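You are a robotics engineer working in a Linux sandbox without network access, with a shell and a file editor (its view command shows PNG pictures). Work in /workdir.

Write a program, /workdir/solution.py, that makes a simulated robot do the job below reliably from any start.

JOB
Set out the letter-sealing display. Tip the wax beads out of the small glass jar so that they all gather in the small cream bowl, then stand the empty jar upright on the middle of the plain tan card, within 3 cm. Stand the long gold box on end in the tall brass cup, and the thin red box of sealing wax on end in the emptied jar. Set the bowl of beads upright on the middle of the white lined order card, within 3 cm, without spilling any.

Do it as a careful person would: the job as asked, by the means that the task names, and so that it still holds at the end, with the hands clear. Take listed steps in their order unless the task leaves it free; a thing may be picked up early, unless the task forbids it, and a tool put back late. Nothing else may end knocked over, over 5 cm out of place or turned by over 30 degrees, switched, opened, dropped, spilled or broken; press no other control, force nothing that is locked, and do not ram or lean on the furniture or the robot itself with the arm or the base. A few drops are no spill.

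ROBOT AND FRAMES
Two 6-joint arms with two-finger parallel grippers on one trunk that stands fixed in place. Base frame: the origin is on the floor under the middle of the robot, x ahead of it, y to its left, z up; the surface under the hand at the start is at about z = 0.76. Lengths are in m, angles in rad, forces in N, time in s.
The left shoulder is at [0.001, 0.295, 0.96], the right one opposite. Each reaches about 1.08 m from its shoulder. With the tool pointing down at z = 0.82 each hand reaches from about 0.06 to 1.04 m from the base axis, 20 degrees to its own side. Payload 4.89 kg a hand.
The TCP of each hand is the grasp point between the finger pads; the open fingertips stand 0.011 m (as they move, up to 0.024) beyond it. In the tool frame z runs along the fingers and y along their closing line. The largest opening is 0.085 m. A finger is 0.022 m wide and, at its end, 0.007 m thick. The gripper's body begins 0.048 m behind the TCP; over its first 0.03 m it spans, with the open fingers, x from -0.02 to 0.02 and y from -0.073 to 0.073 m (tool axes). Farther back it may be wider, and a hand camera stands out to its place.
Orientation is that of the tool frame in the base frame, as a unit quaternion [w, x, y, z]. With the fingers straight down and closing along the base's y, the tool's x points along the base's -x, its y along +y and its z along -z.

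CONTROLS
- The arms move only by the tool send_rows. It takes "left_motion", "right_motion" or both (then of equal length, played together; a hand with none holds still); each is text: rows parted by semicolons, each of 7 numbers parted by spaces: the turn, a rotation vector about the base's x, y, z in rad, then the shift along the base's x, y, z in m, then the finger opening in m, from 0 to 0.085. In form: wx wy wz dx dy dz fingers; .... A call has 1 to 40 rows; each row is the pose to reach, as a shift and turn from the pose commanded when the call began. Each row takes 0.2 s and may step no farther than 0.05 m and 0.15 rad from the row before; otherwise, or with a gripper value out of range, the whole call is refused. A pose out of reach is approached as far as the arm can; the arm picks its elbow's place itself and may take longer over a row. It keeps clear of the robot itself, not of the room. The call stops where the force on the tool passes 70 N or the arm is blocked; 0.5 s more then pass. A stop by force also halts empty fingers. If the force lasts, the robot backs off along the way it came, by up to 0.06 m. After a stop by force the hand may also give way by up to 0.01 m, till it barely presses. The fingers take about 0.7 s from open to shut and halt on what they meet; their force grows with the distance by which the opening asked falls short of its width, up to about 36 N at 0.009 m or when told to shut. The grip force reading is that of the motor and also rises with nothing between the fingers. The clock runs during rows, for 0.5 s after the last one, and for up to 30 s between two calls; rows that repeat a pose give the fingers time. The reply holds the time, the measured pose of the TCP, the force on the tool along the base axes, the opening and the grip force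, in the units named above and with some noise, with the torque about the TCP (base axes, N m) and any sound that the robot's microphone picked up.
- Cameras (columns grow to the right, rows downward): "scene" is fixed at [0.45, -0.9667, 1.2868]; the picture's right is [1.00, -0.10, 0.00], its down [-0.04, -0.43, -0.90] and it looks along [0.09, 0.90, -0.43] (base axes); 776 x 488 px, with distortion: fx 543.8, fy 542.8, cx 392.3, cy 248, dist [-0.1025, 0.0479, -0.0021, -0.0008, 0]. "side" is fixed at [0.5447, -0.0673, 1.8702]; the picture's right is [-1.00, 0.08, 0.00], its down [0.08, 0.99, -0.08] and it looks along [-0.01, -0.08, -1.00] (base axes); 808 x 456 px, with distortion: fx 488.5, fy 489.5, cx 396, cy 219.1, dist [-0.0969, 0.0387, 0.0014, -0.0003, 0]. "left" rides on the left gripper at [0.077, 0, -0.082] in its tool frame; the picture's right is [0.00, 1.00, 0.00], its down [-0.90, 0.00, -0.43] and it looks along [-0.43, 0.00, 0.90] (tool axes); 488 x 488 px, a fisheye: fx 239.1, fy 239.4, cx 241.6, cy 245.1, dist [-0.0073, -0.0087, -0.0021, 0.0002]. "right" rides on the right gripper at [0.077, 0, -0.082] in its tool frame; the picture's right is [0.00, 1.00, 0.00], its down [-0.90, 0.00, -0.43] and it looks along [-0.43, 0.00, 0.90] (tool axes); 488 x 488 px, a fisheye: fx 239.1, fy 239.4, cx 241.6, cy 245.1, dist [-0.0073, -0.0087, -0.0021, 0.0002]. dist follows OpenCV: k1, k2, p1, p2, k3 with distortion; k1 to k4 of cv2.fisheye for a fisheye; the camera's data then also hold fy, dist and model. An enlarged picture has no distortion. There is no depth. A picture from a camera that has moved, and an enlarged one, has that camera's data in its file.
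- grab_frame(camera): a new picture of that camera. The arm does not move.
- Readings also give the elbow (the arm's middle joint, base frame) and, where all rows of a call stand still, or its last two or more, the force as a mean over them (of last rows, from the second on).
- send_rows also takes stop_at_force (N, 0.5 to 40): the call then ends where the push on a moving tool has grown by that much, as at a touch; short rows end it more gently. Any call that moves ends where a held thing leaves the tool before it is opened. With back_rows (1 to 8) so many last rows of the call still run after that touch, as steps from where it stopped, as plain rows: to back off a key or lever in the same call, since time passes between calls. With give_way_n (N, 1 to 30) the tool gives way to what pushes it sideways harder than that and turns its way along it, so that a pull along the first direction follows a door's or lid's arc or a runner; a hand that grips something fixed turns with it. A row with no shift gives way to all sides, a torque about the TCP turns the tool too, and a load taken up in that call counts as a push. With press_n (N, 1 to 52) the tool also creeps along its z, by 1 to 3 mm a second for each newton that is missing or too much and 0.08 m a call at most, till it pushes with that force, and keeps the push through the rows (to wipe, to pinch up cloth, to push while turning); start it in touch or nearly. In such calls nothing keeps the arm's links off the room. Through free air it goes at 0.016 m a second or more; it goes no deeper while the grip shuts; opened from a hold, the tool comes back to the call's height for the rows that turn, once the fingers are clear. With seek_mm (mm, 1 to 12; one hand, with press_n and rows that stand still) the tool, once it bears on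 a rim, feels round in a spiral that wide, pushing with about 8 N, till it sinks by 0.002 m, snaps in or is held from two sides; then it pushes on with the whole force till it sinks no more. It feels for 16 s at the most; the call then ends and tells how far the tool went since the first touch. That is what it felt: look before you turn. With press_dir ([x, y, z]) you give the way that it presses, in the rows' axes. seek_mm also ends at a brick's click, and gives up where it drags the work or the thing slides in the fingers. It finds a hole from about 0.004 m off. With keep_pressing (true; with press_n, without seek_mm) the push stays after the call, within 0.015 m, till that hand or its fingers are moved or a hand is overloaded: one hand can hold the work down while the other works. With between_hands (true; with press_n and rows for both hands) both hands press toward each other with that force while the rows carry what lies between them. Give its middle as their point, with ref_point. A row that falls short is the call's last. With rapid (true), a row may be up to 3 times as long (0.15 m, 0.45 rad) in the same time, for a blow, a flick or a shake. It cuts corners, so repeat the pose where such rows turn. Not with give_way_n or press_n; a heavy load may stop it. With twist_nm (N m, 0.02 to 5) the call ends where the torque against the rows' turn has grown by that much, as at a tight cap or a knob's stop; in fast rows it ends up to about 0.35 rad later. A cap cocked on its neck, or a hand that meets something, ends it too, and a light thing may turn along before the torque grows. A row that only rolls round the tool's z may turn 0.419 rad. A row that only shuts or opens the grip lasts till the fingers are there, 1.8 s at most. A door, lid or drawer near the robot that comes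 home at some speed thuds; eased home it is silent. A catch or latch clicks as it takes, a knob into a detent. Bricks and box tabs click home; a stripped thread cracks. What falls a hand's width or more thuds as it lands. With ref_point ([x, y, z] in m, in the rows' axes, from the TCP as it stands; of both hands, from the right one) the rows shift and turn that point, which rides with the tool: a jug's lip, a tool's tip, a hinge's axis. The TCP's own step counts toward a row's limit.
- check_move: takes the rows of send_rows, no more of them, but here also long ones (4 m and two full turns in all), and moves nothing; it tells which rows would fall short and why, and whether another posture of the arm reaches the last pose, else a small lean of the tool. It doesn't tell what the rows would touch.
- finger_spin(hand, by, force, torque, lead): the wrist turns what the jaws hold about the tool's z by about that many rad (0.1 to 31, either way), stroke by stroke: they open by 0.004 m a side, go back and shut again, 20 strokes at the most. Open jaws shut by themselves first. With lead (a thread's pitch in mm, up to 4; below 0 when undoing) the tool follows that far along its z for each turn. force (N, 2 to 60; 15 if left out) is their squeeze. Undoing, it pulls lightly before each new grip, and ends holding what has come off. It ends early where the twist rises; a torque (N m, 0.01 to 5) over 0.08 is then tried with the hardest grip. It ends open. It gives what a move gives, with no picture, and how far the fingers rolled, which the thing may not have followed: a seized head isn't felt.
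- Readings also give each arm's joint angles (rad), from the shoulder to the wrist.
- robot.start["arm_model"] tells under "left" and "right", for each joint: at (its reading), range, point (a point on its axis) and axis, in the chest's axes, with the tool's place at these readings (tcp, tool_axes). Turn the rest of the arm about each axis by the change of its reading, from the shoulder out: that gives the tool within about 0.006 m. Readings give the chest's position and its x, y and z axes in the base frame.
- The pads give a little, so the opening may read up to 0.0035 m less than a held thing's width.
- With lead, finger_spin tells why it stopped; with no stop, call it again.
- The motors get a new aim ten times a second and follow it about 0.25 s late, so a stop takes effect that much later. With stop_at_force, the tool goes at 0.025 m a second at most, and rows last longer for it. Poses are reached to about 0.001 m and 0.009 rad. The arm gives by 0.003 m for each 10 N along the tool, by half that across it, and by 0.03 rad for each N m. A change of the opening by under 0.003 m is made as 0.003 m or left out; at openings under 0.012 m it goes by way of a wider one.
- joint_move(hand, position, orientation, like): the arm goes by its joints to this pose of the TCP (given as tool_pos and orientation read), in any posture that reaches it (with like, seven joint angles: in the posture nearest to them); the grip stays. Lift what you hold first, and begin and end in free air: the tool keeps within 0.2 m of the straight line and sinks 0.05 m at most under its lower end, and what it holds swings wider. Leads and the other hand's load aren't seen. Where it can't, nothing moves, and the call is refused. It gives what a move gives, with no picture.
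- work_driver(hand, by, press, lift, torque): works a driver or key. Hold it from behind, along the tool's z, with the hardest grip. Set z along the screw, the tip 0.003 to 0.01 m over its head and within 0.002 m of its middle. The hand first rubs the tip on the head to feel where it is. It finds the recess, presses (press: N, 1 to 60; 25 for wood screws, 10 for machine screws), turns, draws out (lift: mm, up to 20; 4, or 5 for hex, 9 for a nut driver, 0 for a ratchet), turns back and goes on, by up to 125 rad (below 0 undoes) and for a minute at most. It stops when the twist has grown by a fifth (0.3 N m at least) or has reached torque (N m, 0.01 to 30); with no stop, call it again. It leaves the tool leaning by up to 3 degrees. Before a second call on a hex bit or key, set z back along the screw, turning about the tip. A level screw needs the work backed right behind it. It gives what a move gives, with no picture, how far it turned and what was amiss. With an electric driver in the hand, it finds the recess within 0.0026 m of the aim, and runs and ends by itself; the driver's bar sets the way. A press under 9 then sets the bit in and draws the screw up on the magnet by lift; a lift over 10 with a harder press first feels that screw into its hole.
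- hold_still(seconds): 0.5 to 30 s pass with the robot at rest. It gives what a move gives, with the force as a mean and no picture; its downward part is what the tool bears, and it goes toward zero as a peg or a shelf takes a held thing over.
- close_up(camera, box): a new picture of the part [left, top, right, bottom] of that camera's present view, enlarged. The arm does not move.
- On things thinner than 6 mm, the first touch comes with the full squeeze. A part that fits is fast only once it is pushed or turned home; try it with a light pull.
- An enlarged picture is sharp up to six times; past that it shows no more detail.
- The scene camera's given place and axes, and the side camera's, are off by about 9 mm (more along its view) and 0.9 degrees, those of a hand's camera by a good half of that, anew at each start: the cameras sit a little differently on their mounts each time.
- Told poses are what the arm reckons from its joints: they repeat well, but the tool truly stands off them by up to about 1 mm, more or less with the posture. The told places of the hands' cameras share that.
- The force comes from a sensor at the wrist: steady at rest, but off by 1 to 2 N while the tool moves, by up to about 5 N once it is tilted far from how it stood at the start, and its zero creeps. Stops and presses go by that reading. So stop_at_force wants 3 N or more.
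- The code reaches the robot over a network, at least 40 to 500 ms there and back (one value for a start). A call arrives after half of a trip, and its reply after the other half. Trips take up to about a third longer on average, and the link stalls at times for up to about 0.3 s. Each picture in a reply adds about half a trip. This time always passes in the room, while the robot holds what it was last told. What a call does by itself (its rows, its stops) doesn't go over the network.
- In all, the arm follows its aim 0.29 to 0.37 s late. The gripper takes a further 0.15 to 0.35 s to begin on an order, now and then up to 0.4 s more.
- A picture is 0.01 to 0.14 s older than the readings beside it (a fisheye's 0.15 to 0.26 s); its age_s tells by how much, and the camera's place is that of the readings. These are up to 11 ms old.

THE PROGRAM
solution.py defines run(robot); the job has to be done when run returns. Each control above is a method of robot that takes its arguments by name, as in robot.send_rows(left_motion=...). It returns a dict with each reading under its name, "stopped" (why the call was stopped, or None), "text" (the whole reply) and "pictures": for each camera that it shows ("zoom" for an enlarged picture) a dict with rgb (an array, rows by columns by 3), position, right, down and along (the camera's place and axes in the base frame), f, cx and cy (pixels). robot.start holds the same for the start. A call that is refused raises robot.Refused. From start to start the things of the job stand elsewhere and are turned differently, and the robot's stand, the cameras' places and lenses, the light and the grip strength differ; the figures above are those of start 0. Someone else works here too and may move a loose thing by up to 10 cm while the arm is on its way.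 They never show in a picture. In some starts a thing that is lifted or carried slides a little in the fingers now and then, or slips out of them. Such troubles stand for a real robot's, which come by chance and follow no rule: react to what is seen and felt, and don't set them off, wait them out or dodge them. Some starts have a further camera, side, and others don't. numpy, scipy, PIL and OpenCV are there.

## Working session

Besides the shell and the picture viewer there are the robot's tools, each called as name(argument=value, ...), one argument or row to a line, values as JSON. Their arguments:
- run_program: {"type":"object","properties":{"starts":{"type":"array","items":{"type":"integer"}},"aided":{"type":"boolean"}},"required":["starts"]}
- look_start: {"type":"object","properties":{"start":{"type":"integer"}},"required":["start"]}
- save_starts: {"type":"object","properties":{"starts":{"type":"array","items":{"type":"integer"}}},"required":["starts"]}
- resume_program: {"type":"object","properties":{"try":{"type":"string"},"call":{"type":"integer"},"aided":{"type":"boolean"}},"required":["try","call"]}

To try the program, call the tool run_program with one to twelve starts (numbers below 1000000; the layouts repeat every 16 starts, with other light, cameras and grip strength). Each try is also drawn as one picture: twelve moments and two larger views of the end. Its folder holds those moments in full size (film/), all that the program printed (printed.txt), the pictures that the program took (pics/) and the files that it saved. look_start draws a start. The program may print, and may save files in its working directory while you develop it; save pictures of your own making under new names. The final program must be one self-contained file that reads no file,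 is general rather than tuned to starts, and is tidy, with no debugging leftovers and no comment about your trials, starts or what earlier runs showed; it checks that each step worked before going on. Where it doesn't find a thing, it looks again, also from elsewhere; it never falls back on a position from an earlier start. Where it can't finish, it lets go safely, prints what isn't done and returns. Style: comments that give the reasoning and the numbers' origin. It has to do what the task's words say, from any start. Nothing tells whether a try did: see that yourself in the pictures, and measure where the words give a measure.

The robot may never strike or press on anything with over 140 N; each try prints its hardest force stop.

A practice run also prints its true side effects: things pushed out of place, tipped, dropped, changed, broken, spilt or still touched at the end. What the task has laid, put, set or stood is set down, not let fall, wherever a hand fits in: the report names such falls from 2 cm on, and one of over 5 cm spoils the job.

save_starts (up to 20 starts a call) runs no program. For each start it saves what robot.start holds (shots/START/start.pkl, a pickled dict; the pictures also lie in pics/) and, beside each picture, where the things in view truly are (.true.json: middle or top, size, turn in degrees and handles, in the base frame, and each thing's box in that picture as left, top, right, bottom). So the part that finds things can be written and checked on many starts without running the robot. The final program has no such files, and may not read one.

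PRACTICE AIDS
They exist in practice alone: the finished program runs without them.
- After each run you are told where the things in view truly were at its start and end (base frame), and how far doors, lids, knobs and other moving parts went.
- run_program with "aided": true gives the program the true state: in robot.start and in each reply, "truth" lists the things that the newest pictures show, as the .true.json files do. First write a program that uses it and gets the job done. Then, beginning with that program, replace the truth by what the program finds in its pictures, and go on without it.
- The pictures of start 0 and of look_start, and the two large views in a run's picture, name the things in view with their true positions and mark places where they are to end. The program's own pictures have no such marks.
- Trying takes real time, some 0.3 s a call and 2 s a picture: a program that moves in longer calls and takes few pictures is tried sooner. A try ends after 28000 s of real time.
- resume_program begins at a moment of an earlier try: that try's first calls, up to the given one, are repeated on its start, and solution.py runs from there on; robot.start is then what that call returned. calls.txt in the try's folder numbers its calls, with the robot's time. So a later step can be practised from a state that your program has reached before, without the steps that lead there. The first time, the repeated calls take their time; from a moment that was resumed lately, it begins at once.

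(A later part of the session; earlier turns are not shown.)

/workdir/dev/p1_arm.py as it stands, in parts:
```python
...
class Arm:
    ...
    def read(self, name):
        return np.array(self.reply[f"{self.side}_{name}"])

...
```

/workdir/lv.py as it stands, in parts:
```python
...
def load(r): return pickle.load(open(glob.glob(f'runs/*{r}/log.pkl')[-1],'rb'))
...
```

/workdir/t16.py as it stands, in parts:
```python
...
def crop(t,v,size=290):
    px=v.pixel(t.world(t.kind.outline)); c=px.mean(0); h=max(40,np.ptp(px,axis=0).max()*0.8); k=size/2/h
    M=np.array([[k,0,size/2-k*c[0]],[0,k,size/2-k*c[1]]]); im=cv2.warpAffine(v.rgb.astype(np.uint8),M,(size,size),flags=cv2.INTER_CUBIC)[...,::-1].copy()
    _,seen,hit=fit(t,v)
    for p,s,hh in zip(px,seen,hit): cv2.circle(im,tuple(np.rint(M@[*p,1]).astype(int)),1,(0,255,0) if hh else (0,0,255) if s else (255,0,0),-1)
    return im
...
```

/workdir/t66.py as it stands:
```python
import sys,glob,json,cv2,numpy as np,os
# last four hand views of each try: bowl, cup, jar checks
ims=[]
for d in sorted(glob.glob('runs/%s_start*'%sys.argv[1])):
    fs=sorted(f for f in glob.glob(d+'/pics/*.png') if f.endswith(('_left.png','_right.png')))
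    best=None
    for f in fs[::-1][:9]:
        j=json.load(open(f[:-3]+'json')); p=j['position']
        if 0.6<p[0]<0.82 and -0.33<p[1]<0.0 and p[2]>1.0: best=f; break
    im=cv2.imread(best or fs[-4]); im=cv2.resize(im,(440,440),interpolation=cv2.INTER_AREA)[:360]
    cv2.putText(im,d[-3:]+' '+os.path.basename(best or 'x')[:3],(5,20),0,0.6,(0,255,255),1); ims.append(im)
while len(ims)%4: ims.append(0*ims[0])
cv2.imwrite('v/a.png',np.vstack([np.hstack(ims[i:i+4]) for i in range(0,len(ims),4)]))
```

View /workdir/v/b.png

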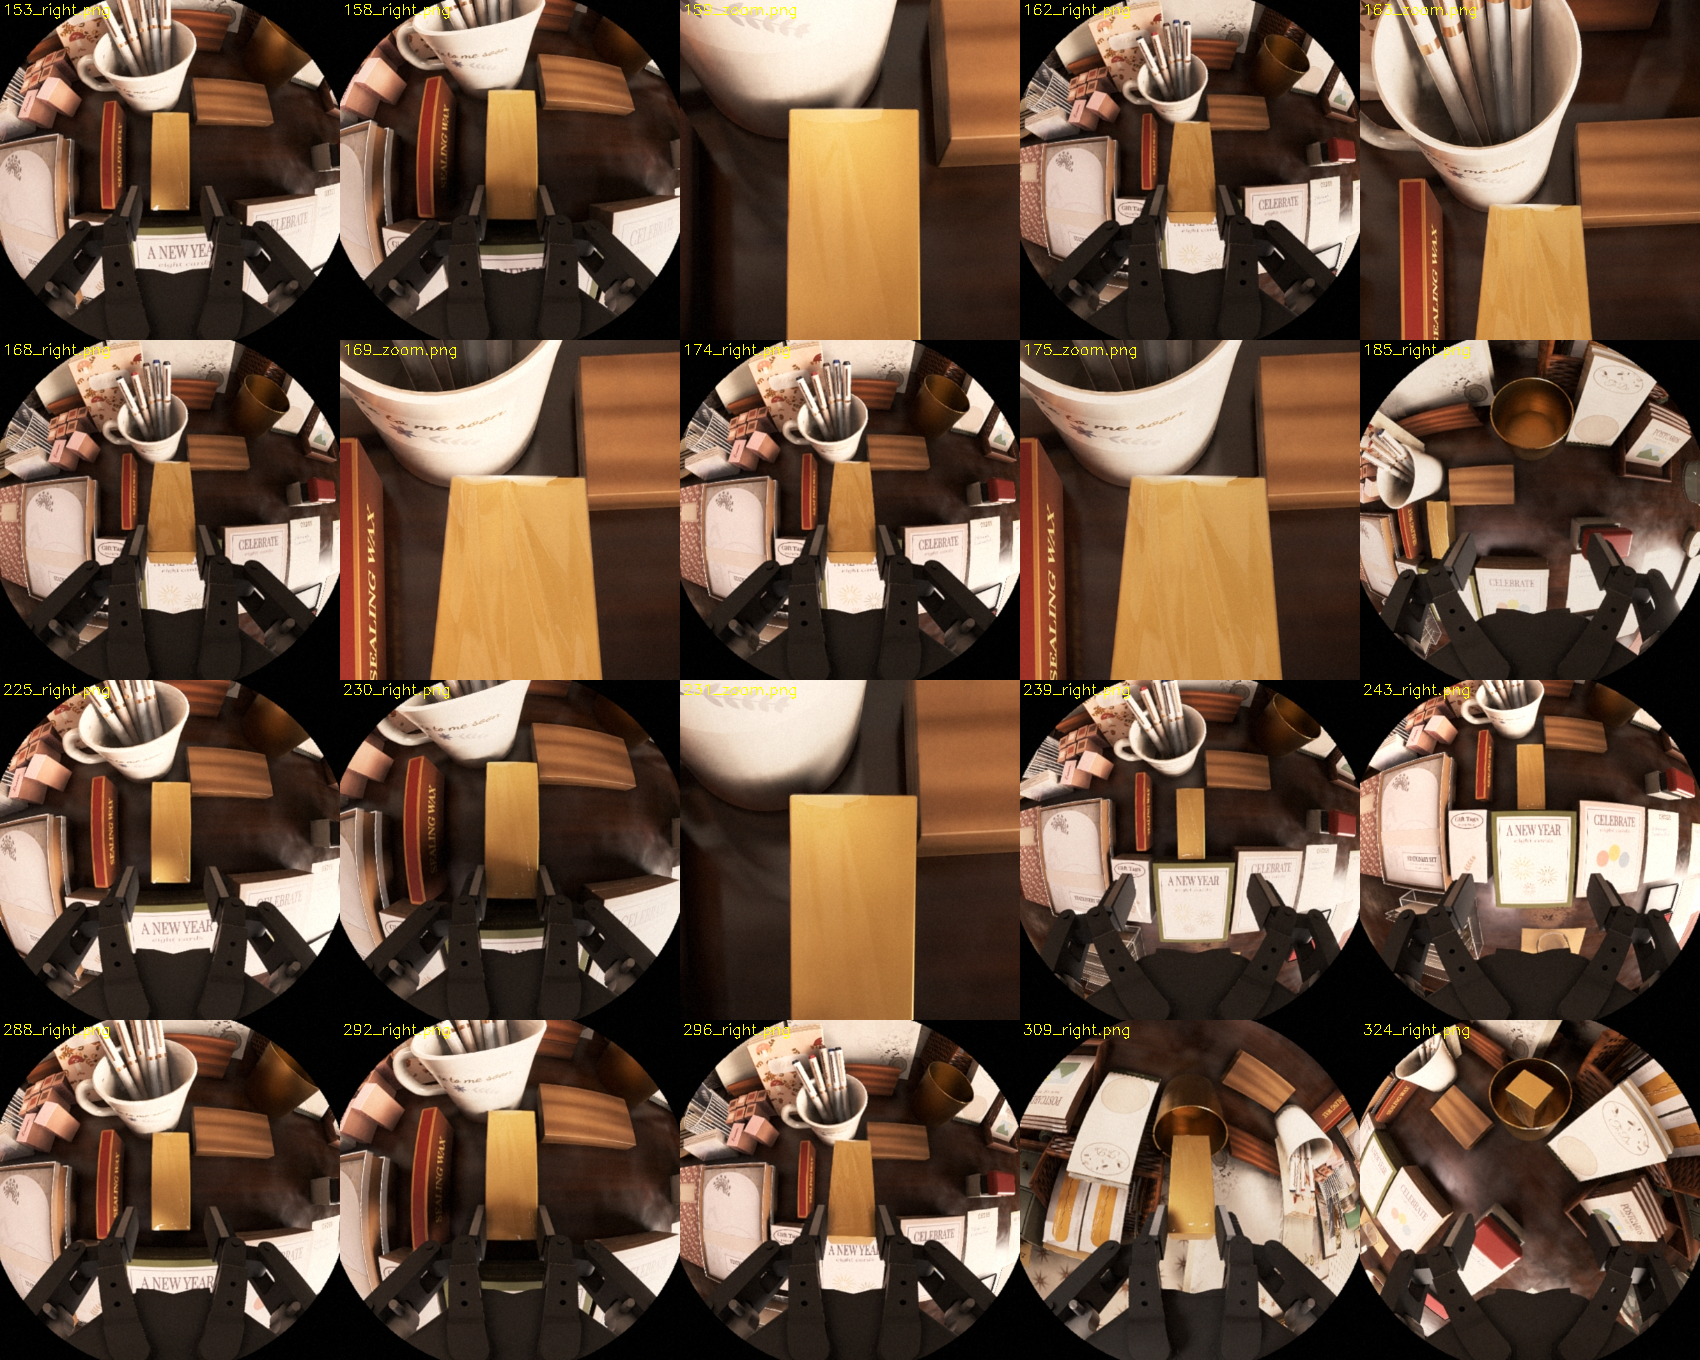

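run_program(
  starts=[250,251,252,253,254,255,256,257,258,259,260,261],
)

```text
start 250: the program ran to its end; ended at 433 s after 222 calls; force stops 0; side effects: none; picture: runs/037_start250/film.png
truly, at the start (base frame, m): wax bead jar middle [0.308, -0.352, 0.802], turned -57.0 degrees; small bowl middle [0.456, -0.149, 0.784], turned -84.0 degrees; kraft card middle [0.55, -0.02, 0.76], turned -93.0 degrees; gold sticker box middle [0.866, -0.015, 0.775], turned -2.0 degrees; brass cup top [1.024, -0.127, 0.764], turned -90.0 degrees; sealing wax box middle [0.862, 0.072, 0.783], turned -90.0 degrees; bead jar top [0.308, -0.352, 0.764], turned -57.0 degrees; order card middle [0.75, -0.255, 0.76], turned -88.0 degrees; sticker pack middle [0.632, 0.182, 0.825], turned -90.0 degrees; sticker pack middle [0.546, 0.195, 0.817], turned -90.0 degrees; sticker pack middle [0.574, 0.2, 0.819], turned -90.0 degrees; sticker pack middle [0.588, 0.205, 0.821], turned -90.0 degrees; sticker pack middle [0.616, 0.198, 0.817], turned -90.0 degrees; sticker pack middle [0.659, 0.184, 0.822], turned -90.0 degrees; sticker pack middle [0.645, 0.195, 0.819], turned -90.0 degrees; sticker pack middle [0.602, 0.213, 0.817], turned -90.0 degrees
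truly, at the end (base frame, m): wax bead jar middle [0.55, -0.02, 0.803], turned -45.0 degrees; small bowl middle [0.75, -0.256, 0.785], turned -84.0 degrees; kraft card middle [0.55, -0.02, 0.76], turned -93.0 degrees; gold sticker box middle [1.031, -0.13, 0.814], turned 77.0 degrees; brass cup top [1.024, -0.127, 0.764], turned -90.0 degrees; sealing wax box middle [0.551, -0.021, 0.819], turned -150.0 degrees; bead jar top [0.55, -0.02, 0.765], turned -45.0 degrees; order card middle [0.75, -0.255, 0.76], turned -88.0 degrees; wrapping cloth middle [0.389, -0.631, 0.76], its own corners [[0.233, -0.472, 0.761], [0.231, -0.775, 0.761], [0.535, -0.783, 0.761], [0.537, -0.481, 0.761]], 100% lying open
truly, parts that move: stamp frame slides from 0 (shut) to 14 (open) mm: -0 at the start, -0 to -0 on the way, -0 at the end; postal scale tare button slides from 0 (shut) to 2 (open) mm: -0 at the start, -0 to -0 on the way, -0 at the end; top pink notebook cover turns from 0 (shut) to 180 (open) degrees: -0 at the start, -0 to -0 on the way, -0 at the end; bottom pink notebook cover turns from 0 (shut) to 180 (open) degrees: -0 at the start, -0 to -0 on the way, -0 at the end

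start 251: the program ran to its end; ended at 512 s after 268 calls; force stops 0; side effects: none; picture: runs/037_start251/film.png
truly, at the start (base frame, m): wax bead jar middle [0.387, -0.345, 0.802], turned 152.0 degrees; small bowl middle [0.344, -0.031, 0.784], turned 66.0 degrees; kraft card middle [0.5, 0.03, 0.76], turned -93.0 degrees; gold sticker box middle [0.81, -0.04, 0.775], turned 176.0 degrees; brass cup top [0.974, -0.077, 0.764], turned -90.0 degrees; sealing wax box middle [0.812, 0.122, 0.783], turned -90.0 degrees; bead jar top [0.387, -0.345, 0.764], turned 152.0 degrees; order card middle [0.7, -0.205, 0.76], turned -88.0 degrees; backing card middle [0.54, -0.36, 0.761], turned -92.0 degrees; ink pad middle [0.54, -0.23, 0.768], turned -90.0 degrees; sticker pack middle [0.496, 0.245, 0.817], turned -90.0 degrees; sticker pack middle [0.524, 0.25, 0.819], turned -90.0 degrees; sticker pack middle [0.582, 0.232, 0.825], turned -90.0 degrees; sticker pack middle [0.538, 0.255, 0.821], turned -90.0 degrees; sticker pack middle [0.566, 0.248, 0.817], turned -90.0 degrees; sticker pack middle [0.609, 0.234, 0.822], turned -90.0 degrees
truly, at the end (base frame, m): wax bead jar middle [0.499, 0.03, 0.803], turned 154.0 degrees; small bowl middle [0.699, -0.205, 0.785], turned 20.0 degrees; kraft card middle [0.5, 0.03, 0.76], turned -93.0 degrees; gold sticker box middle [0.982, -0.078, 0.814], turned -78.0 degrees; brass cup top [0.974, -0.077, 0.764], turned -90.0 degrees; sealing wax box middle [0.499, 0.028, 0.819], turned 162.0 degrees; bead jar top [0.499, 0.03, 0.765], turned 154.0 degrees; order card middle [0.7, -0.205, 0.76], turned -88.0 degrees; wrapping cloth middle [0.339, -0.581, 0.76], its own corners [[0.183,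 -0.422, 0.761], [0.181, -0.725, 0.761], [0.485, -0.733, 0.761], [0.487, -0.431, 0.761]], 100% lying open; postal scale tare button middle [0.529, -0.655, 0.779], slid to -0.0 (shut 0.0, open 0.002)
truly, parts that move: postal scale tare button slides from 0 (shut) to 2 (open) mm: -0 at the start, -0 to -0 on the way, -0 at the end; stamp frame slides from 0 (shut) to 14 (open) mm: -0 at the start, -0 to -0 on the way, -0 at the end; top pink notebook cover turns from 0 (shut) to 180 (open) degrees: -0 at the start, -0 to -0 on the way, -0 at the end
Mishap: the gold box isn't where it was

start 252: the program ran to its end; ended at 556 s after 286 calls; force stops 0; side effects: none; picture: runs/037_start252/film.png
truly, at the start (base frame, m): wax bead jar middle [0.277, -0.183, 0.802], turned 46.0 degrees; small bowl middle [0.291, -0.044, 0.784], turned 16.0 degrees; kraft card middle [0.5, 0.08, 0.76], turned -93.0 degrees; gold sticker box middle [0.817, 0.133, 0.775], turned -92.0 degrees; brass cup top [0.974, -0.027, 0.764], turned -90.0 degrees; sealing wax box middle [0.812, 0.172, 0.783], turned -90.0 degrees; bead jar top [0.277, -0.183, 0.764], turned 46.0 degrees; order card middle [0.7, -0.155, 0.76], turned -88.0 degrees; sticker pack middle [0.582, 0.282, 0.825], turned -90.0 degrees; sticker pack middle [0.609, 0.284, 0.822], turned -90.0 degrees; backing card middle [0.54, -0.31, 0.761], turned -92.0 degrees; sticker pack middle [0.538, 0.305, 0.821], turned -90.0 degrees; sticker pack middle [0.524, 0.3, 0.819], turned -90.0 degrees; sticker pack middle [0.566, 0.298, 0.817], turned -90.0 degrees; sticker pack middle [0.595, 0.295, 0.819], turned -90.0 degrees; sticker pack middle [0.496, 0.295, 0.817], turned -90.0 degrees
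truly, at the end (base frame, m): wax bead jar middle [0.499, 0.079, 0.803], turned -15.0 degrees; small bowl middle [0.701, -0.154, 0.785], turned -31.0 degrees; kraft card middle [0.5, 0.08, 0.76], turned -93.0 degrees; gold sticker box middle [0.981, -0.027, 0.814], turned 90.0 degrees; brass cup top [0.974, -0.027, 0.764], turned -90.0 degrees; sealing wax box middle [0.499, 0.079, 0.819], turned 162.0 degrees; bead jar top [0.499, 0.079, 0.765], turned -15.0 degrees; order card middle [0.7, -0.155, 0.76], turned -88.0 degrees; wrapping cloth middle [0.339, -0.531, 0.76], its own corners [[0.183, -0.372, 0.761], [0.181, -0.675, 0.761], [0.485, -0.683, 0.761], [0.487, -0.381, 0.761]], 100% lying open; postal scale tare button middle [0.529, -0.605, 0.779], slid to -0.0 (shut 0.0, open 0.002); sticker pack middle [0.496, 0.295, 0.817], turned -90.0 degrees; sticker pack middle [0.524, 0.3, 0.819], turned -90.0 degrees; sticker pack middle [0.538, 0.305, 0.821], turned -90.0 degrees; sticker pack middle [0.552, 0.313, 0.817], turned -90.0 degrees
truly, parts that move: wrapping drawer slides from 0 (shut) to 300 (open) mm: 0 at the start, 0 to 0 on the way, 0 at the end; stamp frame slides from 0 (shut) to 14 (open) mm: -0 at the start, -0 to -0 on the way, -0 at the end; postal scale tare button slides from 0 (shut) to 2 (open) mm: -0 at the start, -0 to -0 on the way, -0 at the end
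Mishap: the right arm stopped: stopped in row 6 (right hand): the held thing left the tool; the commanded pose is now the measured one

start 253: the program ran to its end; ended at 548 s after 281 calls; force stops 0; side effects: none; picture: runs/037_start253/film.png
truly, at the start (base frame, m): wax bead jar middle [0.266, -0.093, 0.802], turned 160.0 degrees; small bowl middle [0.38, -0.084, 0.784], turned -2.0 degrees; kraft card middle [0.5, 0.08, 0.76], turned -93.0 degrees; gold sticker box middle [0.817, 0.133, 0.775], turned -92.0 degrees; brass cup top [0.974, -0.027, 0.764], turned -90.0 degrees; sealing wax box middle [0.812, 0.172, 0.783], turned -90.0 degrees; bead jar top [0.266, -0.093, 0.764], turned 160.0 degrees; order card middle [0.7, -0.155, 0.76], turned -88.0 degrees; sticker pack middle [0.582, 0.282, 0.825], turned -90.0 degrees; sticker pack middle [0.524, 0.3, 0.819], turned -90.0 degrees; sticker pack middle [0.538, 0.305, 0.821], turned -90.0 degrees; sticker pack middle [0.609, 0.284, 0.822], turned -90.0 degrees; sticker pack middle [0.496, 0.295, 0.817], turned -90.0 degrees; sticker pack middle [0.566, 0.298, 0.817], turned -90.0 degrees; sticker pack middle [0.595, 0.295, 0.819], turned -90.0 degrees; sticker pack middle [0.552, 0.313, 0.817], turned -90.0 degrees
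truly, at the end (base frame, m): wax bead jar middle [0.501, 0.079, 0.803], turned 166.0 degrees; small bowl middle [0.701, -0.154, 0.785], turned -27.0 degrees; kraft card middle [0.5, 0.08, 0.76], turned -93.0 degrees; gold sticker box middle [0.979, -0.022, 0.814], turned 138.0 degrees; brass cup top [0.974, -0.027, 0.764], turned -90.0 degrees; sealing wax box middle [0.501, 0.077, 0.819], turned -162.0 degrees; bead jar top [0.501, 0.079, 0.765], turned 166.0 degrees; order card middle [0.7, -0.155, 0.76], turned -88.0 degrees; wrapping cloth middle [0.339, -0.531, 0.76], its own corners [[0.183, -0.372, 0.761], [0.181, -0.675, 0.761], [0.485, -0.683, 0.761], [0.487, -0.381, 0.761]], 100% lying open; postal scale tare button middle [0.529, -0.605, 0.779], slid to -0.0 (shut 0.0, open 0.002); sticker pack middle [0.496, 0.295, 0.817], turned -90.0 degrees; sticker pack middle [0.524, 0.3, 0.819], turned -90.0 degrees; sticker pack middle [0.538, 0.305, 0.821], turned -90.0 degrees; sticker pack middle [0.552, 0.313, 0.817], turned -90.0 degrees
truly, parts that move: stamp frame slides from 0 (shut) to 14 (open) mm: -0 at the start, -0 to -0 on the way, -0 at the end; postal scale tare button slides from 0 (shut) to 2 (open) mm: -0 at the start, -0 to -0 on the way, -0 at the end
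Mishap: the right arm stopped: stopped in row 7 (right hand): the held thing left the tool; the commanded pose is now the measured one

start 254: the program ran to its end; ended at 433 s after 223 calls; force stops 0; side effects: none; picture: runs/037_start254/film.png
truly, at the start (base frame, m): wax bead jar middle [0.468, -0.075, 0.802], turned 6.0 degrees; small bowl middle [0.341, -0.002, 0.784], turned -25.0 degrees; kraft card middle [0.55, 0.13, 0.76], turned -93.0 degrees; gold sticker box middle [0.859, 0.02, 0.775], turned -179.0 degrees; brass cup top [0.951, -0.032, 0.764], turned 179.0 degrees; sealing wax box middle [0.862, 0.222, 0.783], turned -90.0 degrees; bead jar top [0.468, -0.075, 0.764], turned 6.0 degrees; order card middle [0.75, -0.105, 0.76], turned -88.0 degrees; sticker pack middle [0.632, 0.332, 0.825], turned -90.0 degrees; sticker pack middle [0.659, 0.334, 0.822], turned -90.0 degrees; sticker pack middle [0.588, 0.355, 0.821], turned -90.0 degrees; sticker pack middle [0.574, 0.35, 0.819], turned -90.0 degrees; sticker pack middle [0.616, 0.348, 0.817], turned -90.0 degrees; sticker pack middle [0.645, 0.345, 0.819], turned -90.0 degrees; sticker pack middle [0.546, 0.345, 0.817], turned -90.0 degrees; sticker pack middle [0.602, 0.363, 0.817], turned -90.0 degrees
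truly, at the end (base frame, m): wax bead jar middle [0.552, 0.129, 0.803], turned 113.0 degrees; small bowl middle [0.751, -0.104, 0.785], turned -72.0 degrees; kraft card middle [0.55, 0.13, 0.76], turned -93.0 degrees; gold sticker box middle [0.956, -0.031, 0.814], turned 102.0 degrees; brass cup top [0.951, -0.032, 0.764], turned 179.0 degrees; sealing wax box middle [0.553, 0.127, 0.819], turned -162.0 degrees; bead jar top [0.552, 0.129, 0.765], turned 113.0 degrees; order card middle [0.75, -0.105, 0.76], turned -88.0 degrees; wrapping cloth middle [0.389, -0.481, 0.76], its own corners [[0.233, -0.322, 0.761], [0.231, -0.625, 0.761], [0.535, -0.633, 0.761], [0.537, -0.331, 0.761]], 100% lying open; sticker pack middle [0.546, 0.345, 0.817], turned -90.0 degrees; sticker pack middle [0.574, 0.35, 0.819], turned -90.0 degrees; sticker pack middle [0.588, 0.355, 0.821], turned -90.0 degrees; sticker pack middle [0.602, 0.363, 0.817], turned -90.0 degrees
truly, parts that move: postal scale tare button slides from 0 (shut) to 2 (open) mm: -0 at the start, -0 to -0 on the way, -0 at the end; stamp frame slides from 0 (shut) to 14 (open) mm: -0 at the start, -0 to -0 on the way, -0 at the end

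start 255: the program ran to its end; ended at 480 s after 228 calls; force stops 0; side effects: none; picture: runs/037_start255/film.png
truly, at the start (base frame, m): wax bead jar middle [0.402, -0.22, 0.802], turned 37.0 degrees; small bowl middle [0.294, 0.041, 0.784], turned -77.0 degrees; kraft card middle [0.5, 0.13, 0.76], turned -93.0 degrees; gold sticker box middle [0.817, 0.183, 0.775], turned -92.0 degrees; brass cup top [0.974, 0.023, 0.764], turned -90.0 degrees; sealing wax box middle [0.804, 0.065, 0.783], turned -4.0 degrees; bead jar top [0.402, -0.22, 0.764], turned 37.0 degrees; order card middle [0.7, -0.105, 0.76], turned -88.0 degrees; sticker pack middle [0.609, 0.334, 0.822], turned -90.0 degrees; sticker pack middle [0.582, 0.332, 0.825], turned -90.0 degrees; sticker pack middle [0.595, 0.345, 0.819], turned -90.0 degrees; sticker pack middle [0.566, 0.348, 0.817], turned -90.0 degrees; sticker pack middle [0.538, 0.355, 0.821], turned -90.0 degrees; sticker pack middle [0.552, 0.363, 0.817], turned -90.0 degrees; sticker pack middle [0.524, 0.35, 0.819], turned -90.0 degrees; clear lid middle [0.742, 0.377, 0.81], turned -91.0 degrees
truly, at the end (base frame, m): wax bead jar middle [0.501, 0.131, 0.803], turned -43.0 degrees; small bowl middle [0.7, -0.105, 0.785], turned -129.0 degrees; kraft card middle [0.5, 0.13, 0.76], turned -93.0 degrees; gold sticker box middle [0.98, 0.023, 0.814], turned 102.0 degrees; sealing wax box middle [0.503, 0.129, 0.819], turned -6.0 degrees; bead jar top [0.501, 0.131, 0.765], turned -43.0 degrees; order card middle [0.7, -0.105, 0.76], turned -88.0 degrees; wrapping cloth middle [0.339, -0.481, 0.76], its own corners [[0.183, -0.322, 0.761], [0.181, -0.625, 0.761], [0.485, -0.633, 0.761],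 [0.487, -0.331, 0.761]], 100% lying open; sticker pack middle [0.496, 0.345, 0.817], turned -90.0 degrees; sticker pack middle [0.524, 0.35, 0.819], turned -90.0 degrees; postal scale tare button middle [0.529, -0.555, 0.779], slid to -0.0 (shut 0.0, open 0.002); sticker pack middle [0.538, 0.355, 0.821], turned -90.0 degrees; sticker pack middle [0.552, 0.363, 0.817], turned -90.0 degrees; sticker pack middle [0.566, 0.348, 0.817], turned -90.0 degrees; sticker pack middle [0.582, 0.332, 0.825], turned -90.0 degrees; sticker pack middle [0.595, 0.345, 0.819], turned -90.0 degrees
truly, parts that move: stamp frame slides from 0 (shut) to 14 (open) mm: -0 at the start, -0 to -0 on the way, -0 at the end; first small drawer slides from 0 (shut) to 50 (open) mm: 0 at the start, 0 to 0 on the way, 0 at the end; postal scale tare button slides from 0 (shut) to 2 (open) mm: -0 at the start, -0 to -0 on the way, -0 at the end

start 256: the program ran to its end; ended at 451 s after 238 calls; force stops 0; side effects: none; picture: runs/037_start256/film.png
truly, at the start (base frame, m): wax bead jar middle [0.408, -0.303, 0.802], turned 60.0 degrees; small bowl middle [0.336, -0.167, 0.784], turned 77.0 degrees; kraft card middle [0.55, 0.03, 0.76], turned -93.0 degrees; gold sticker box middle [0.867, 0.083, 0.775], turned -92.0 degrees; brass cup top [1.024, -0.077, 0.764], turned -90.0 degrees; sealing wax box middle [0.887, -0.027, 0.783], turned 7.0 degrees; bead jar top [0.408, -0.303, 0.764], turned 60.0 degrees; order card middle [0.75, -0.205, 0.76], turned -88.0 degrees; backing card middle [0.59, -0.36, 0.761], turned -92.0 degrees; ink pad middle [0.59, -0.23, 0.768], turned -90.0 degrees; small print middle [0.744, -0.37, 0.761], its own corners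 [[0.675, -0.328, 0.76], [0.678, -0.417, 0.76], [0.813, -0.413, 0.76], [0.81, -0.323, 0.76]], 100% lying open; sticker pack middle [0.546, 0.245, 0.817], turned -90.0 degrees; sticker pack middle [0.574, 0.25, 0.819], turned -90.0 degrees; postal scale middle [0.665, -0.6, 0.769], turned -90.0 degrees; sticker pack middle [0.588, 0.255, 0.821], turned -90.0 degrees; sticker pack middle [0.632, 0.232, 0.825], turned -90.0 degrees
truly, at the end (base frame, m): wax bead jar middle [0.551, 0.031, 0.803], turned 60.0 degrees; small bowl middle [0.75, -0.204, 0.785], turned 30.0 degrees; kraft card middle [0.55, 0.03, 0.76], turned -93.0 degrees; gold sticker box middle [1.033, -0.077, 0.814], turned 102.0 degrees; brass cup top [1.024, -0.077, 0.764], turned -90.0 degrees; sealing wax box middle [0.552, 0.03, 0.819], turned 30.0 degrees; bead jar top [0.551, 0.031, 0.765], turned 60.0 degrees; order card middle [0.75, -0.205, 0.76], turned -88.0 degrees; wrapping cloth middle [0.389, -0.581, 0.76], its own corners [[0.233, -0.422, 0.761], [0.231, -0.725, 0.761], [0.535, -0.733, 0.761], [0.537, -0.431, 0.761]], 100% lying open
truly, parts that move: postal scale tare button slides from 0 (shut) to 2 (open) mm: -0 at the start, -0 to -0 on the way, -0 at the end; stamp frame slides from 0 (shut) to 14 (open) mm: -0 at the start, -0 to -0 on the way, -0 at the end

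start 257: the program ran to its end; ended at 565 s after 244 calls; force stops 0; side effects: none; picture: runs/037_start257/film.png
truly, at the start (base frame, m): wax bead jar middle [0.372, -0.21, 0.802], turned 49.0 degrees; small bowl middle [0.371, 0.079, 0.784], turned 124.0 degrees; kraft card middle [0.5, 0.08, 0.76], turned -93.0 degrees; gold sticker box middle [0.817, 0.133, 0.775], turned -92.0 degrees; brass cup top [0.974, -0.027, 0.764], turned -90.0 degrees; sealing wax box middle [0.812, 0.172, 0.783], turned -90.0 degrees; bead jar top [0.372, -0.21, 0.764], turned 49.0 degrees; order card middle [0.7, -0.155, 0.76], turned -88.0 degrees; sticker pack middle [0.582, 0.282, 0.825], turned -90.0 degrees; sticker pack middle [0.524, 0.3, 0.819], turned -90.0 degrees; sticker pack middle [0.538, 0.305, 0.821], turned -90.0 degrees; sticker pack middle [0.496, 0.295, 0.817], turned -90.0 degrees; sticker pack middle [0.566, 0.298, 0.817], turned -90.0 degrees; sticker pack middle [0.552, 0.313, 0.817], turned -90.0 degrees; sticker pack middle [0.609, 0.284, 0.822], turned -90.0 degrees; sticker pack middle [0.595, 0.295, 0.819], turned -90.0 degrees
truly, at the end (base frame, m): wax bead jar middle [0.501, 0.08, 0.803], turned 37.0 degrees; small bowl middle [0.701, -0.152, 0.785], turned 88.0 degrees; kraft card middle [0.5, 0.08, 0.76], turned -93.0 degrees; gold sticker box middle [0.98, -0.027, 0.814], turned 90.0 degrees; brass cup top [0.974, -0.027, 0.764], turned -90.0 degrees; sealing wax box middle [0.5, 0.079, 0.819], turned 162.0 degrees; bead jar top [0.501, 0.08, 0.765], turned 37.0 degrees; order card middle [0.7, -0.155, 0.76], turned -88.0 degrees; wrapping cloth middle [0.339, -0.531, 0.76], its own corners [[0.183, -0.372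, 0.761], [0.181, -0.675, 0.761], [0.485, -0.683, 0.761], [0.487, -0.381, 0.761]], 100% lying open; postal scale tare button middle [0.529, -0.605, 0.779], slid to -0.0 (shut 0.0, open 0.002); sticker pack middle [0.496, 0.295, 0.817], turned -90.0 degrees; sticker pack middle [0.524, 0.3, 0.819], turned -90.0 degrees; sticker pack middle [0.538, 0.305, 0.821], turned -90.0 degrees; sticker pack middle [0.552, 0.313, 0.817], turned -90.0 degrees
truly, parts that move: stamp frame slides from 0 (shut) to 14 (open) mm: -0 at the start, -0 to -0 on the way, -0 at the end; postal scale tare button slides from 0 (shut) to 2 (open) mm: -0 at the start, -0 to -0 on the way, -0 at the end

start 258: the program ran to its end; ended at 475 s after 240 calls; force stops 0; side effects: none; picture: runs/037_start258/film.png
truly, at the start (base frame, m): wax bead jar middle [0.375, -0.347, 0.802], turned -123.0 degrees; small bowl middle [0.337, -0.056, 0.784], turned -24.0 degrees; kraft card middle [0.5, 0.03, 0.76], turned -93.0 degrees; gold sticker box middle [0.817, 0.083, 0.775], turned -92.0 degrees; brass cup top [0.974, -0.077, 0.764], turned -90.0 degrees; sealing wax box middle [0.812, 0.122, 0.783], turned -90.0 degrees; bead jar top [0.375, -0.347, 0.764], turned -123.0 degrees; order card middle [0.7, -0.205, 0.76], turned -88.0 degrees; sticker pack middle [0.582, 0.232, 0.825], turned -90.0 degrees; sticker pack middle [0.538, 0.255, 0.821], turned -90.0 degrees; sticker pack middle [0.524, 0.25, 0.819], turned -90.0 degrees; sticker pack middle [0.609, 0.234, 0.822], turned -90.0 degrees; sticker pack middle [0.566, 0.248, 0.817], turned -90.0 degrees; sticker pack middle [0.496, 0.245, 0.817], turned -90.0 degrees; sticker pack middle [0.595, 0.245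, 0.819], turned -90.0 degrees; sticker pack middle [0.552, 0.263, 0.817], turned -90.0 degrees
truly, at the end (base frame, m): wax bead jar middle [0.5, 0.029, 0.803], turned -123.0 degrees; small bowl middle [0.699, -0.204, 0.785], turned -72.0 degrees; kraft card middle [0.5, 0.03, 0.76], turned -93.0 degrees; gold sticker box middle [0.98, -0.077, 0.814], turned 91.0 degrees; brass cup top [0.974, -0.077, 0.764], turned -90.0 degrees; sealing wax box middle [0.501, 0.03, 0.819], turned 162.0 degrees; bead jar top [0.5, 0.029, 0.765], turned -123.0 degrees; order card middle [0.7, -0.205, 0.76], turned -88.0 degrees; wrapping cloth middle [0.339, -0.581, 0.76], its own corners [[0.183, -0.422, 0.761], [0.181, -0.725, 0.761], [0.485, -0.733, 0.761], [0.487, -0.431, 0.761]], 100% lying open; postal scale tare button middle [0.529, -0.655, 0.779], slid to -0.0 (shut 0.0, open 0.002)
truly, parts that move: stamp frame slides from 0 (shut) to 14 (open) mm: -0 at the start, -0 to -0 on the way, -0 at the end; postal scale tare button slides from 0 (shut) to 2 (open) mm: -0 at the start, -0 to -0 on the way, -0 at the end; top pink notebook cover turns from 0 (shut) to 180 (open) degrees: -0 at the start, -0 to -0 on the way, -0 at the end

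start 259: the program ran to its end; ended at 520 s after 267 calls; force stops 0; side effects: none; picture: runs/037_start259/film.png
truly, at the start (base frame, m): wax bead jar middle [0.398, -0.371, 0.802], turned -176.0 degrees; small bowl middle [0.376, -0.196, 0.784], turned -156.0 degrees; kraft card middle [0.55, -0.02, 0.76], turned -93.0 degrees; gold sticker box middle [0.87, -0.053, 0.775], turned 6.0 degrees; brass cup top [1.024, -0.127, 0.764], turned -90.0 degrees; sealing wax box middle [0.862, 0.072, 0.783], turned -90.0 degrees; bead jar top [0.398, -0.371, 0.764], turned -176.0 degrees; order card middle [0.75, -0.255, 0.76], turned -88.0 degrees; sticker pack middle [0.546, 0.195, 0.817], turned -90.0 degrees; sticker pack middle [0.574, 0.2, 0.819], turned -90.0 degrees; backing card middle [0.59, -0.41, 0.761], turned -92.0 degrees; sticker pack middle [0.588, 0.205, 0.821], turned -90.0 degrees; ink pad middle [0.59, -0.28, 0.768], turned -90.0 degrees; sticker pack middle [0.632, 0.182, 0.825], turned -90.0 degrees; sticker pack middle [0.602, 0.213, 0.817], turned -90.0 degrees; sticker pack middle [0.616, 0.198, 0.817], turned -90.0 degrees
truly, at the end (base frame, m): wax bead jar middle [0.55, -0.019, 0.803], turned -152.0 degrees; small bowl middle [0.749, -0.253, 0.785], turned 158.0 degrees; kraft card middle [0.55, -0.02, 0.76], turned -93.0 degrees; gold sticker box middle [1.03, -0.125, 0.814], turned 101.0 degrees; brass cup top [1.024, -0.127, 0.764], turned -90.0 degrees; sealing wax box middle [0.548, -0.018, 0.819], turned -150.0 degrees; bead jar top [0.55, -0.019, 0.765], turned -152.0 degrees; order card middle [0.75, -0.255, 0.76], turned -88.0 degrees; wrapping cloth middle [0.389, -0.631, 0.76], its own corners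 [[0.233, -0.472, 0.761], [0.231, -0.775, 0.761], [0.535, -0.783, 0.761], [0.537, -0.481, 0.761]], 100% lying open
truly, parts that move: stamp frame slides from 0 (shut) to 14 (open) mm: -0 at the start, -0 to -0 on the way, -0 at the end; postal scale tare button slides from 0 (shut) to 2 (open) mm: -0 at the start, -0 to -0 on the way, -0 at the end; top pink notebook cover turns from 0 (shut) to 180 (open) degrees: -0 at the start, -0 to -0 on the way, -0 at the end; bottom pink notebook cover turns from 0 (shut) to 180 (open) degrees: -0 at the start, -0 to -0 on the way, -0 at the end
Mishap: the gold box isn't where it was

start 260: the program ran to its end; ended at 547 s after 244 calls; force stops 0; side effects: none; picture: runs/037_start260/film.png
truly, at the start (base frame, m): wax bead jar middle [0.332, -0.214, 0.802], turned -44.0 degrees; small bowl middle [0.315, -0.095, 0.784], turned 96.0 degrees; kraft card middle [0.5, 0.08, 0.76], turned -93.0 degrees; gold sticker box middle [0.817, 0.133, 0.775], turned -92.0 degrees; brass cup top [0.974, -0.027, 0.764], turned -90.0 degrees; sealing wax box middle [0.812, 0.172, 0.783], turned -90.0 degrees; bead jar top [0.332, -0.214, 0.764], turned -44.0 degrees; order card middle [0.7, -0.155, 0.76], turned -88.0 degrees; sticker pack middle [0.582, 0.282, 0.825], turned -90.0 degrees; sticker pack middle [0.609, 0.284, 0.822], turned -90.0 degrees; sticker pack middle [0.524, 0.3, 0.819], turned -90.0 degrees; sticker pack middle [0.538, 0.305, 0.821], turned -90.0 degrees; sticker pack middle [0.566, 0.298, 0.817], turned -90.0 degrees; sticker pack middle [0.496, 0.295, 0.817], turned -90.0 degrees; sticker pack middle [0.595, 0.295, 0.819], turned -90.0 degrees; sticker pack middle [0.552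, 0.313, 0.817], turned -90.0 degrees
truly, at the end (base frame, m): wax bead jar middle [0.501, 0.079, 0.803], turned -68.0 degrees; small bowl middle [0.698, -0.155, 0.785], turned 62.0 degrees; kraft card middle [0.5, 0.08, 0.76], turned -93.0 degrees; gold sticker box middle [0.98, -0.028, 0.814], turned 88.0 degrees; brass cup top [0.974, -0.027, 0.764], turned -90.0 degrees; sealing wax box middle [0.501, 0.08, 0.819], turned 174.0 degrees; bead jar top [0.501, 0.079, 0.765], turned -68.0 degrees; order card middle [0.7, -0.155, 0.76], turned -88.0 degrees; wrapping cloth middle [0.339, -0.531, 0.76], its own corners [[0.183, -0.372, 0.761], [0.181, -0.675, 0.761], [0.485, -0.683, 0.761], [0.487, -0.381, 0.761]], 100% lying open; postal scale tare button middle [0.529, -0.605, 0.779], slid to -0.0 (shut 0.0, open 0.002); sticker pack middle [0.496, 0.295, 0.817], turned -90.0 degrees; sticker pack middle [0.524, 0.3, 0.819], turned -90.0 degrees; sticker pack middle [0.538, 0.305, 0.821], turned -90.0 degrees; sticker pack middle [0.552, 0.313, 0.817], turned -90.0 degrees
truly, parts that move: stamp frame slides from 0 (shut) to 14 (open) mm: -0 at the start, -0 to -0 on the way, -0 at the end; postal scale tare button slides from 0 (shut) to 2 (open) mm: -0 at the start, -0 to -0 on the way, -0 at the end

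start 261: the program ran to its end; ended at 504 s after 242 calls; force stops 0; side effects: none; picture: runs/037_start261/film.png
truly, at the start (base frame, m): wax bead jar middle [0.357, -0.213, 0.802], turned -75.0 degrees; small bowl middle [0.346, 0.091, 0.784], turned -26.0 degrees; kraft card middle [0.5, 0.18, 0.76], turned -93.0 degrees; gold sticker box middle [0.817, 0.233, 0.775], turned -92.0 degrees; brass cup top [0.974, 0.073, 0.764], turned -90.0 degrees; sealing wax box middle [0.812, 0.272, 0.783], turned -90.0 degrees; bead jar top [0.357, -0.213, 0.764], turned -75.0 degrees; order card middle [0.7, -0.055, 0.76], turned -88.0 degrees; sticker pack middle [0.582, 0.382, 0.825], turned -90.0 degrees; sticker pack middle [0.496, 0.395, 0.817], turned -90.0 degrees; sticker pack middle [0.524, 0.4, 0.819], turned -90.0 degrees; sticker pack middle [0.609, 0.384, 0.822], turned -90.0 degrees; sticker pack middle [0.538, 0.405, 0.821], turned -90.0 degrees; sticker pack middle [0.566, 0.398, 0.817], turned -90.0 degrees; sticker pack middle [0.595, 0.395, 0.819], turned -90.0 degrees; sticker pack middle [0.552, 0.413, 0.817], turned -90.0 degrees
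truly, at the end (base frame, m): wax bead jar middle [0.5, 0.182, 0.803], turned -162.0 degrees; small bowl middle [0.7, -0.055, 0.785], turned -62.0 degrees; kraft card middle [0.5, 0.18, 0.76], turned -93.0 degrees; gold sticker box middle [0.983, 0.073, 0.814], turned 87.0 degrees; brass cup top [0.974, 0.073, 0.764], turned -90.0 degrees; sealing wax box middle [0.502, 0.182, 0.819], turned -162.0 degrees; bead jar top [0.5, 0.182, 0.765], turned -162.0 degrees; order card middle [0.7, -0.055, 0.76], turned -88.0 degrees; sticker pack middle [0.496, 0.395, 0.817], turned -90.0 degrees; sticker pack middle [0.524, 0.4, 0.819], turned -90.0 degrees; sticker pack middle [0.538, 0.405, 0.821], turned -90.0 degrees; wrapping cloth middle [0.339, -0.431, 0.76], its own corners [[0.183, -0.272, 0.761], [0.181, -0.575, 0.761], [0.485, -0.583, 0.761], [0.487, -0.281, 0.761]], 100% lying open; sticker pack middle [0.552, 0.413, 0.817], turned -90.0 degrees; sticker pack middle [0.566, 0.398, 0.817], turned -90.0 degrees; sticker pack middle [0.582, 0.382, 0.825], turned -90.0 degrees; sticker pack middle [0.595, 0.395, 0.819], turned -90.0 degrees
truly, parts that move: postal scale tare button slides from 0 (shut) to 2 (open) mm: -0 at the start, -0 to -0 on the way, -0 at the end; stamp frame slides from 0 (shut) to 14 (open) mm: -0 at the start, -0 to -0 on the way, -0 at the end; second small drawer slides from 0 (shut) to 50 (open) mm: 0 at the start, 0 to 0 on the way, 0 at the end
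```

```bash
cd /workdir; python t66.py 037; cp v/a.png v/beads037.png; python - <<'E'
import cv2,numpy as np,glob,re
rows=[]
for s in (251,252,253,259):
    d='runs/037_start%d/'%s
    print(s,open(d+'printed.txt').read().strip()[:300])
    print(' '.join(f.split('/')[-1][:-4].replace('_right','r').replace('_left','l').replace('_zoom','z') for f in sorted(glob.glob(d+'pics/*.png'))[22:]))
E
```

```text
251 Mishap: the gold box isn't where it was
078r 082r 087r 090r 094r 097r 101r 109r 113r 116r 127r 133l 136l 142l 146l 151l 155l 159l 164l 169l 172l 182l 188r 191r 195r 196z 200r 201z 204r 205z 208r 209z 219r 224r 227r 231r 232z 235r 236z 240r 241z 244r 245z 248r 249z 259r 263r 266r 271r 274r 277r 280r 283r 293r 297r 302r 306r
252 Mishap: the right arm stopped: stopped in row 6 (right hand): the held thing left the tool; the commanded pose is now the measured one
078r 082r 087r 090r 094r 097r 105r 109r 112r 115r 126r 132l 135l 146l 152r 155r 160r 161z 170r 174r 178r 182r 188l 192l 198r 201r 206r 207z 210r 211z 214r 215z 218r 220z 223r 224z 234r 240r 243r 247r 248z 251r 252z 256r 257z 260r 261z 264r 265z 275r 279r 282r 286r 290r 293r 296r 299r 302r 312r 316r 320r 324r
253 Mishap: the right arm stopped: stopped in row 7 (right hand): the held thing left the tool; the commanded pose is now the measured one
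077l 080l 085l 088l 092l 095l 103l 107l 110l 113l 124l 129l 132l 143l 149r 152r 157r 158z 161r 162z 165r 166z 170r 171z 174r 175z 185r 191r 194r 198r 199z 208r 212r 217r 221r 227l 231l 237r 240r 244r 245z 249r 250z 253r 254z 257r 258z 261r 262z 272r 276r 280r 284r 287r 290r 293r 296r 306r 310r 315r 319r
259 Mishap: the gold box isn't where it was
079r 083r 088r 091r 095r 098r 106r 110r 113r 116r 127r 131r 135r 140r 145r 149r 154r 158r 162r 167r 170r 180r 185r 188r 192r 193z 197r 198z 201r 202z 205r 206z 216r 222r 225r 229r 230z 234r 235z 238r 239z 242r 243z 246r 247z 257r 262r 265r 269r 272r 275r 279r 282r 291r 296r 300r 304r
```

View /workdir/v/beads037.png

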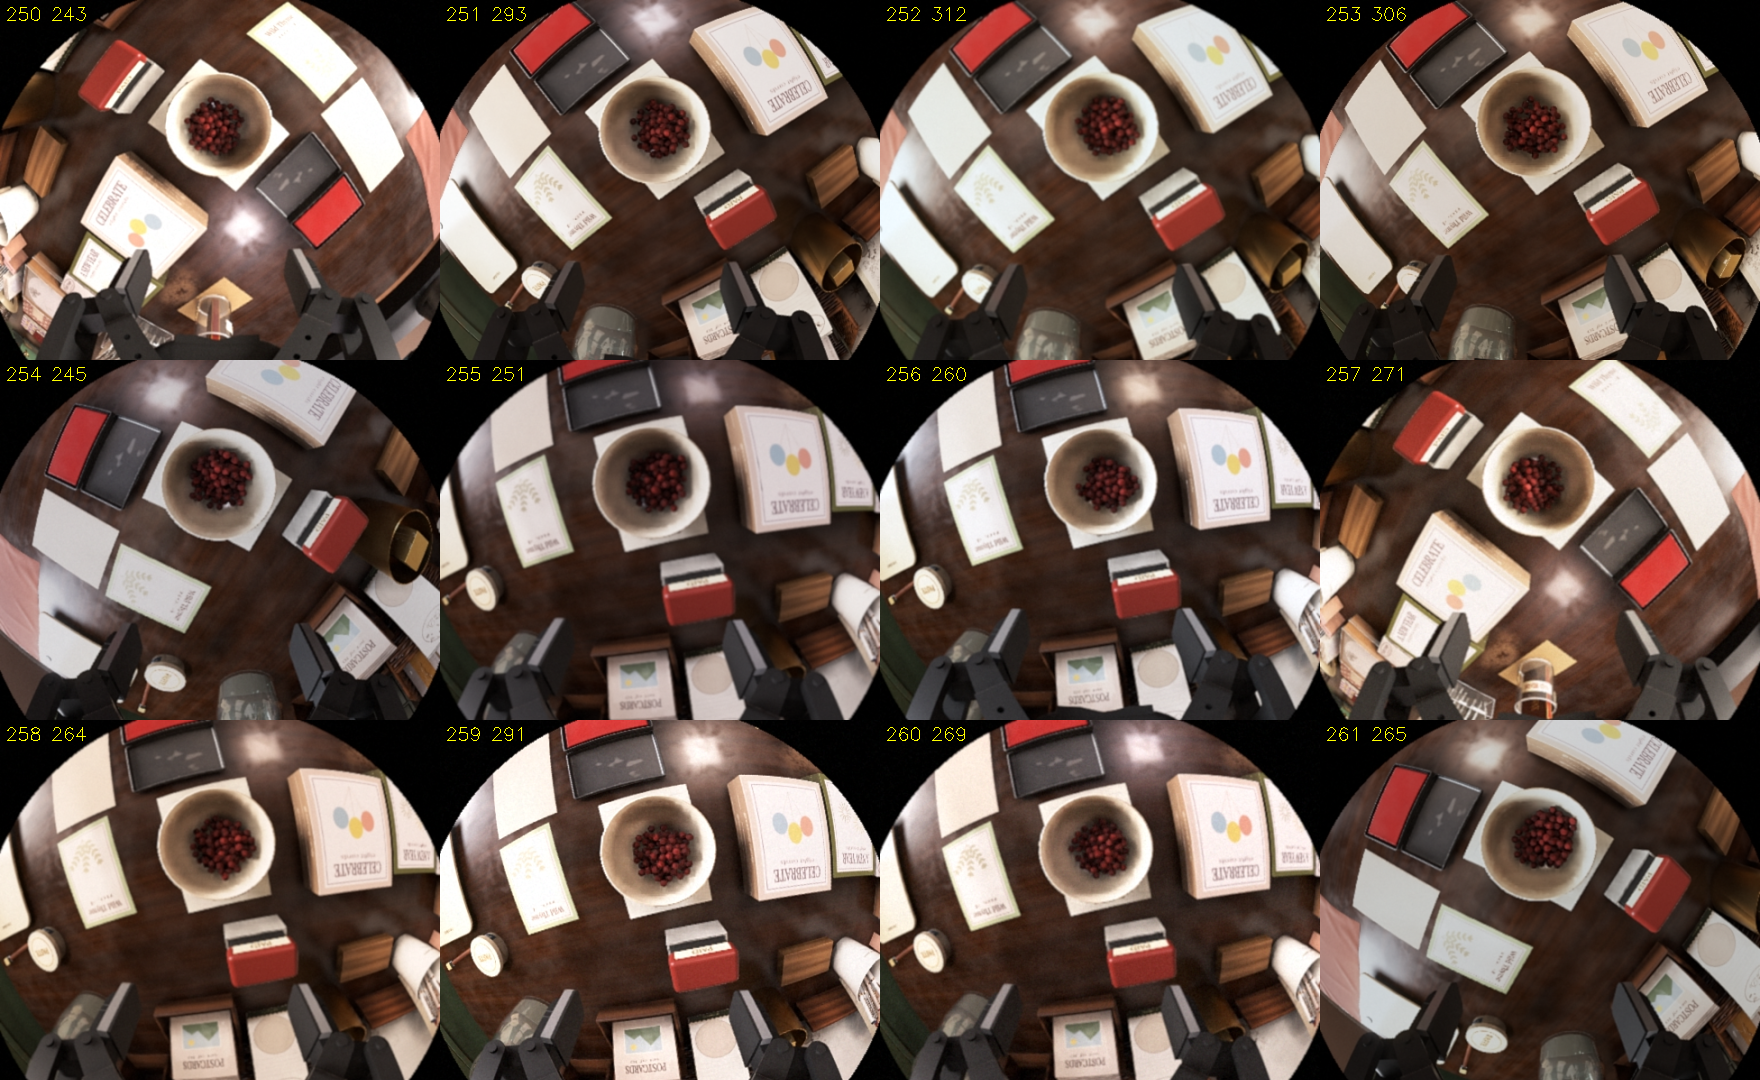

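```bash
cd /workdir && python - <<'E'
import cv2,numpy as np,glob,json
def tile(f,t,crop=None):
    im=cv2.imread(f)
    if crop: im=im[crop[0]:crop[1],crop[2]:crop[3]]
    im=cv2.resize(im,(280,280)); cv2.putText(im,t,(2,14),0,.5,(0,255,255),1); return im
ims=[tile(glob.glob('runs/037_start%d/pics/%03d_*.png'%(s,n))[0],'%d %d'%(s,n)) for s,n in ((252,160),(252,170),(252,174),(253,198),(253,208),(253,212))]
for d in sorted(glob.glob('runs/036_*')+glob.glob('runs/037_*')):
    fs=[f for f in sorted(glob.glob(d+'/pics/*.png')) if 'zoom' not in f][22:]
    # the first view from above with the camera over the jar's end place
    end=json.load(open(fs[-1][:-3]+'json'))['position']
    c=[f for f in fs if (lambda p: np.hypot(p['position'][0]-end[0],p['position'][1]-end[1])<.02 and p['position'][2]>1.0 and p['along'][2]<-.85)(json.load(open(f[:-3]+'json')))]
    p=json.load(open(c[0][:-3]+'json')); R=np.array([p['right'],p['down'],p['along']]); v=R@[0,0,-1]
    th=np.arccos(v[2]); u=(np.array([p['cx'],p['cy']])+p['f']*th*v[:2]/max(np.hypot(*v[:2]),1e-9)).astype(int)
    ims.append(tile(c[0],d[-3:]+' '+c[0].split('/')[-1][:3],(max(u[1]-70,0),max(u[1]-70,0)+140,u[0]-70,u[0]+70)))
cv2.imwrite('v/b.png',np.vstack([np.hstack(ims[i:i+6]) for i in range(0,len(ims),6)]))
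E
```

```text
(no output)
```

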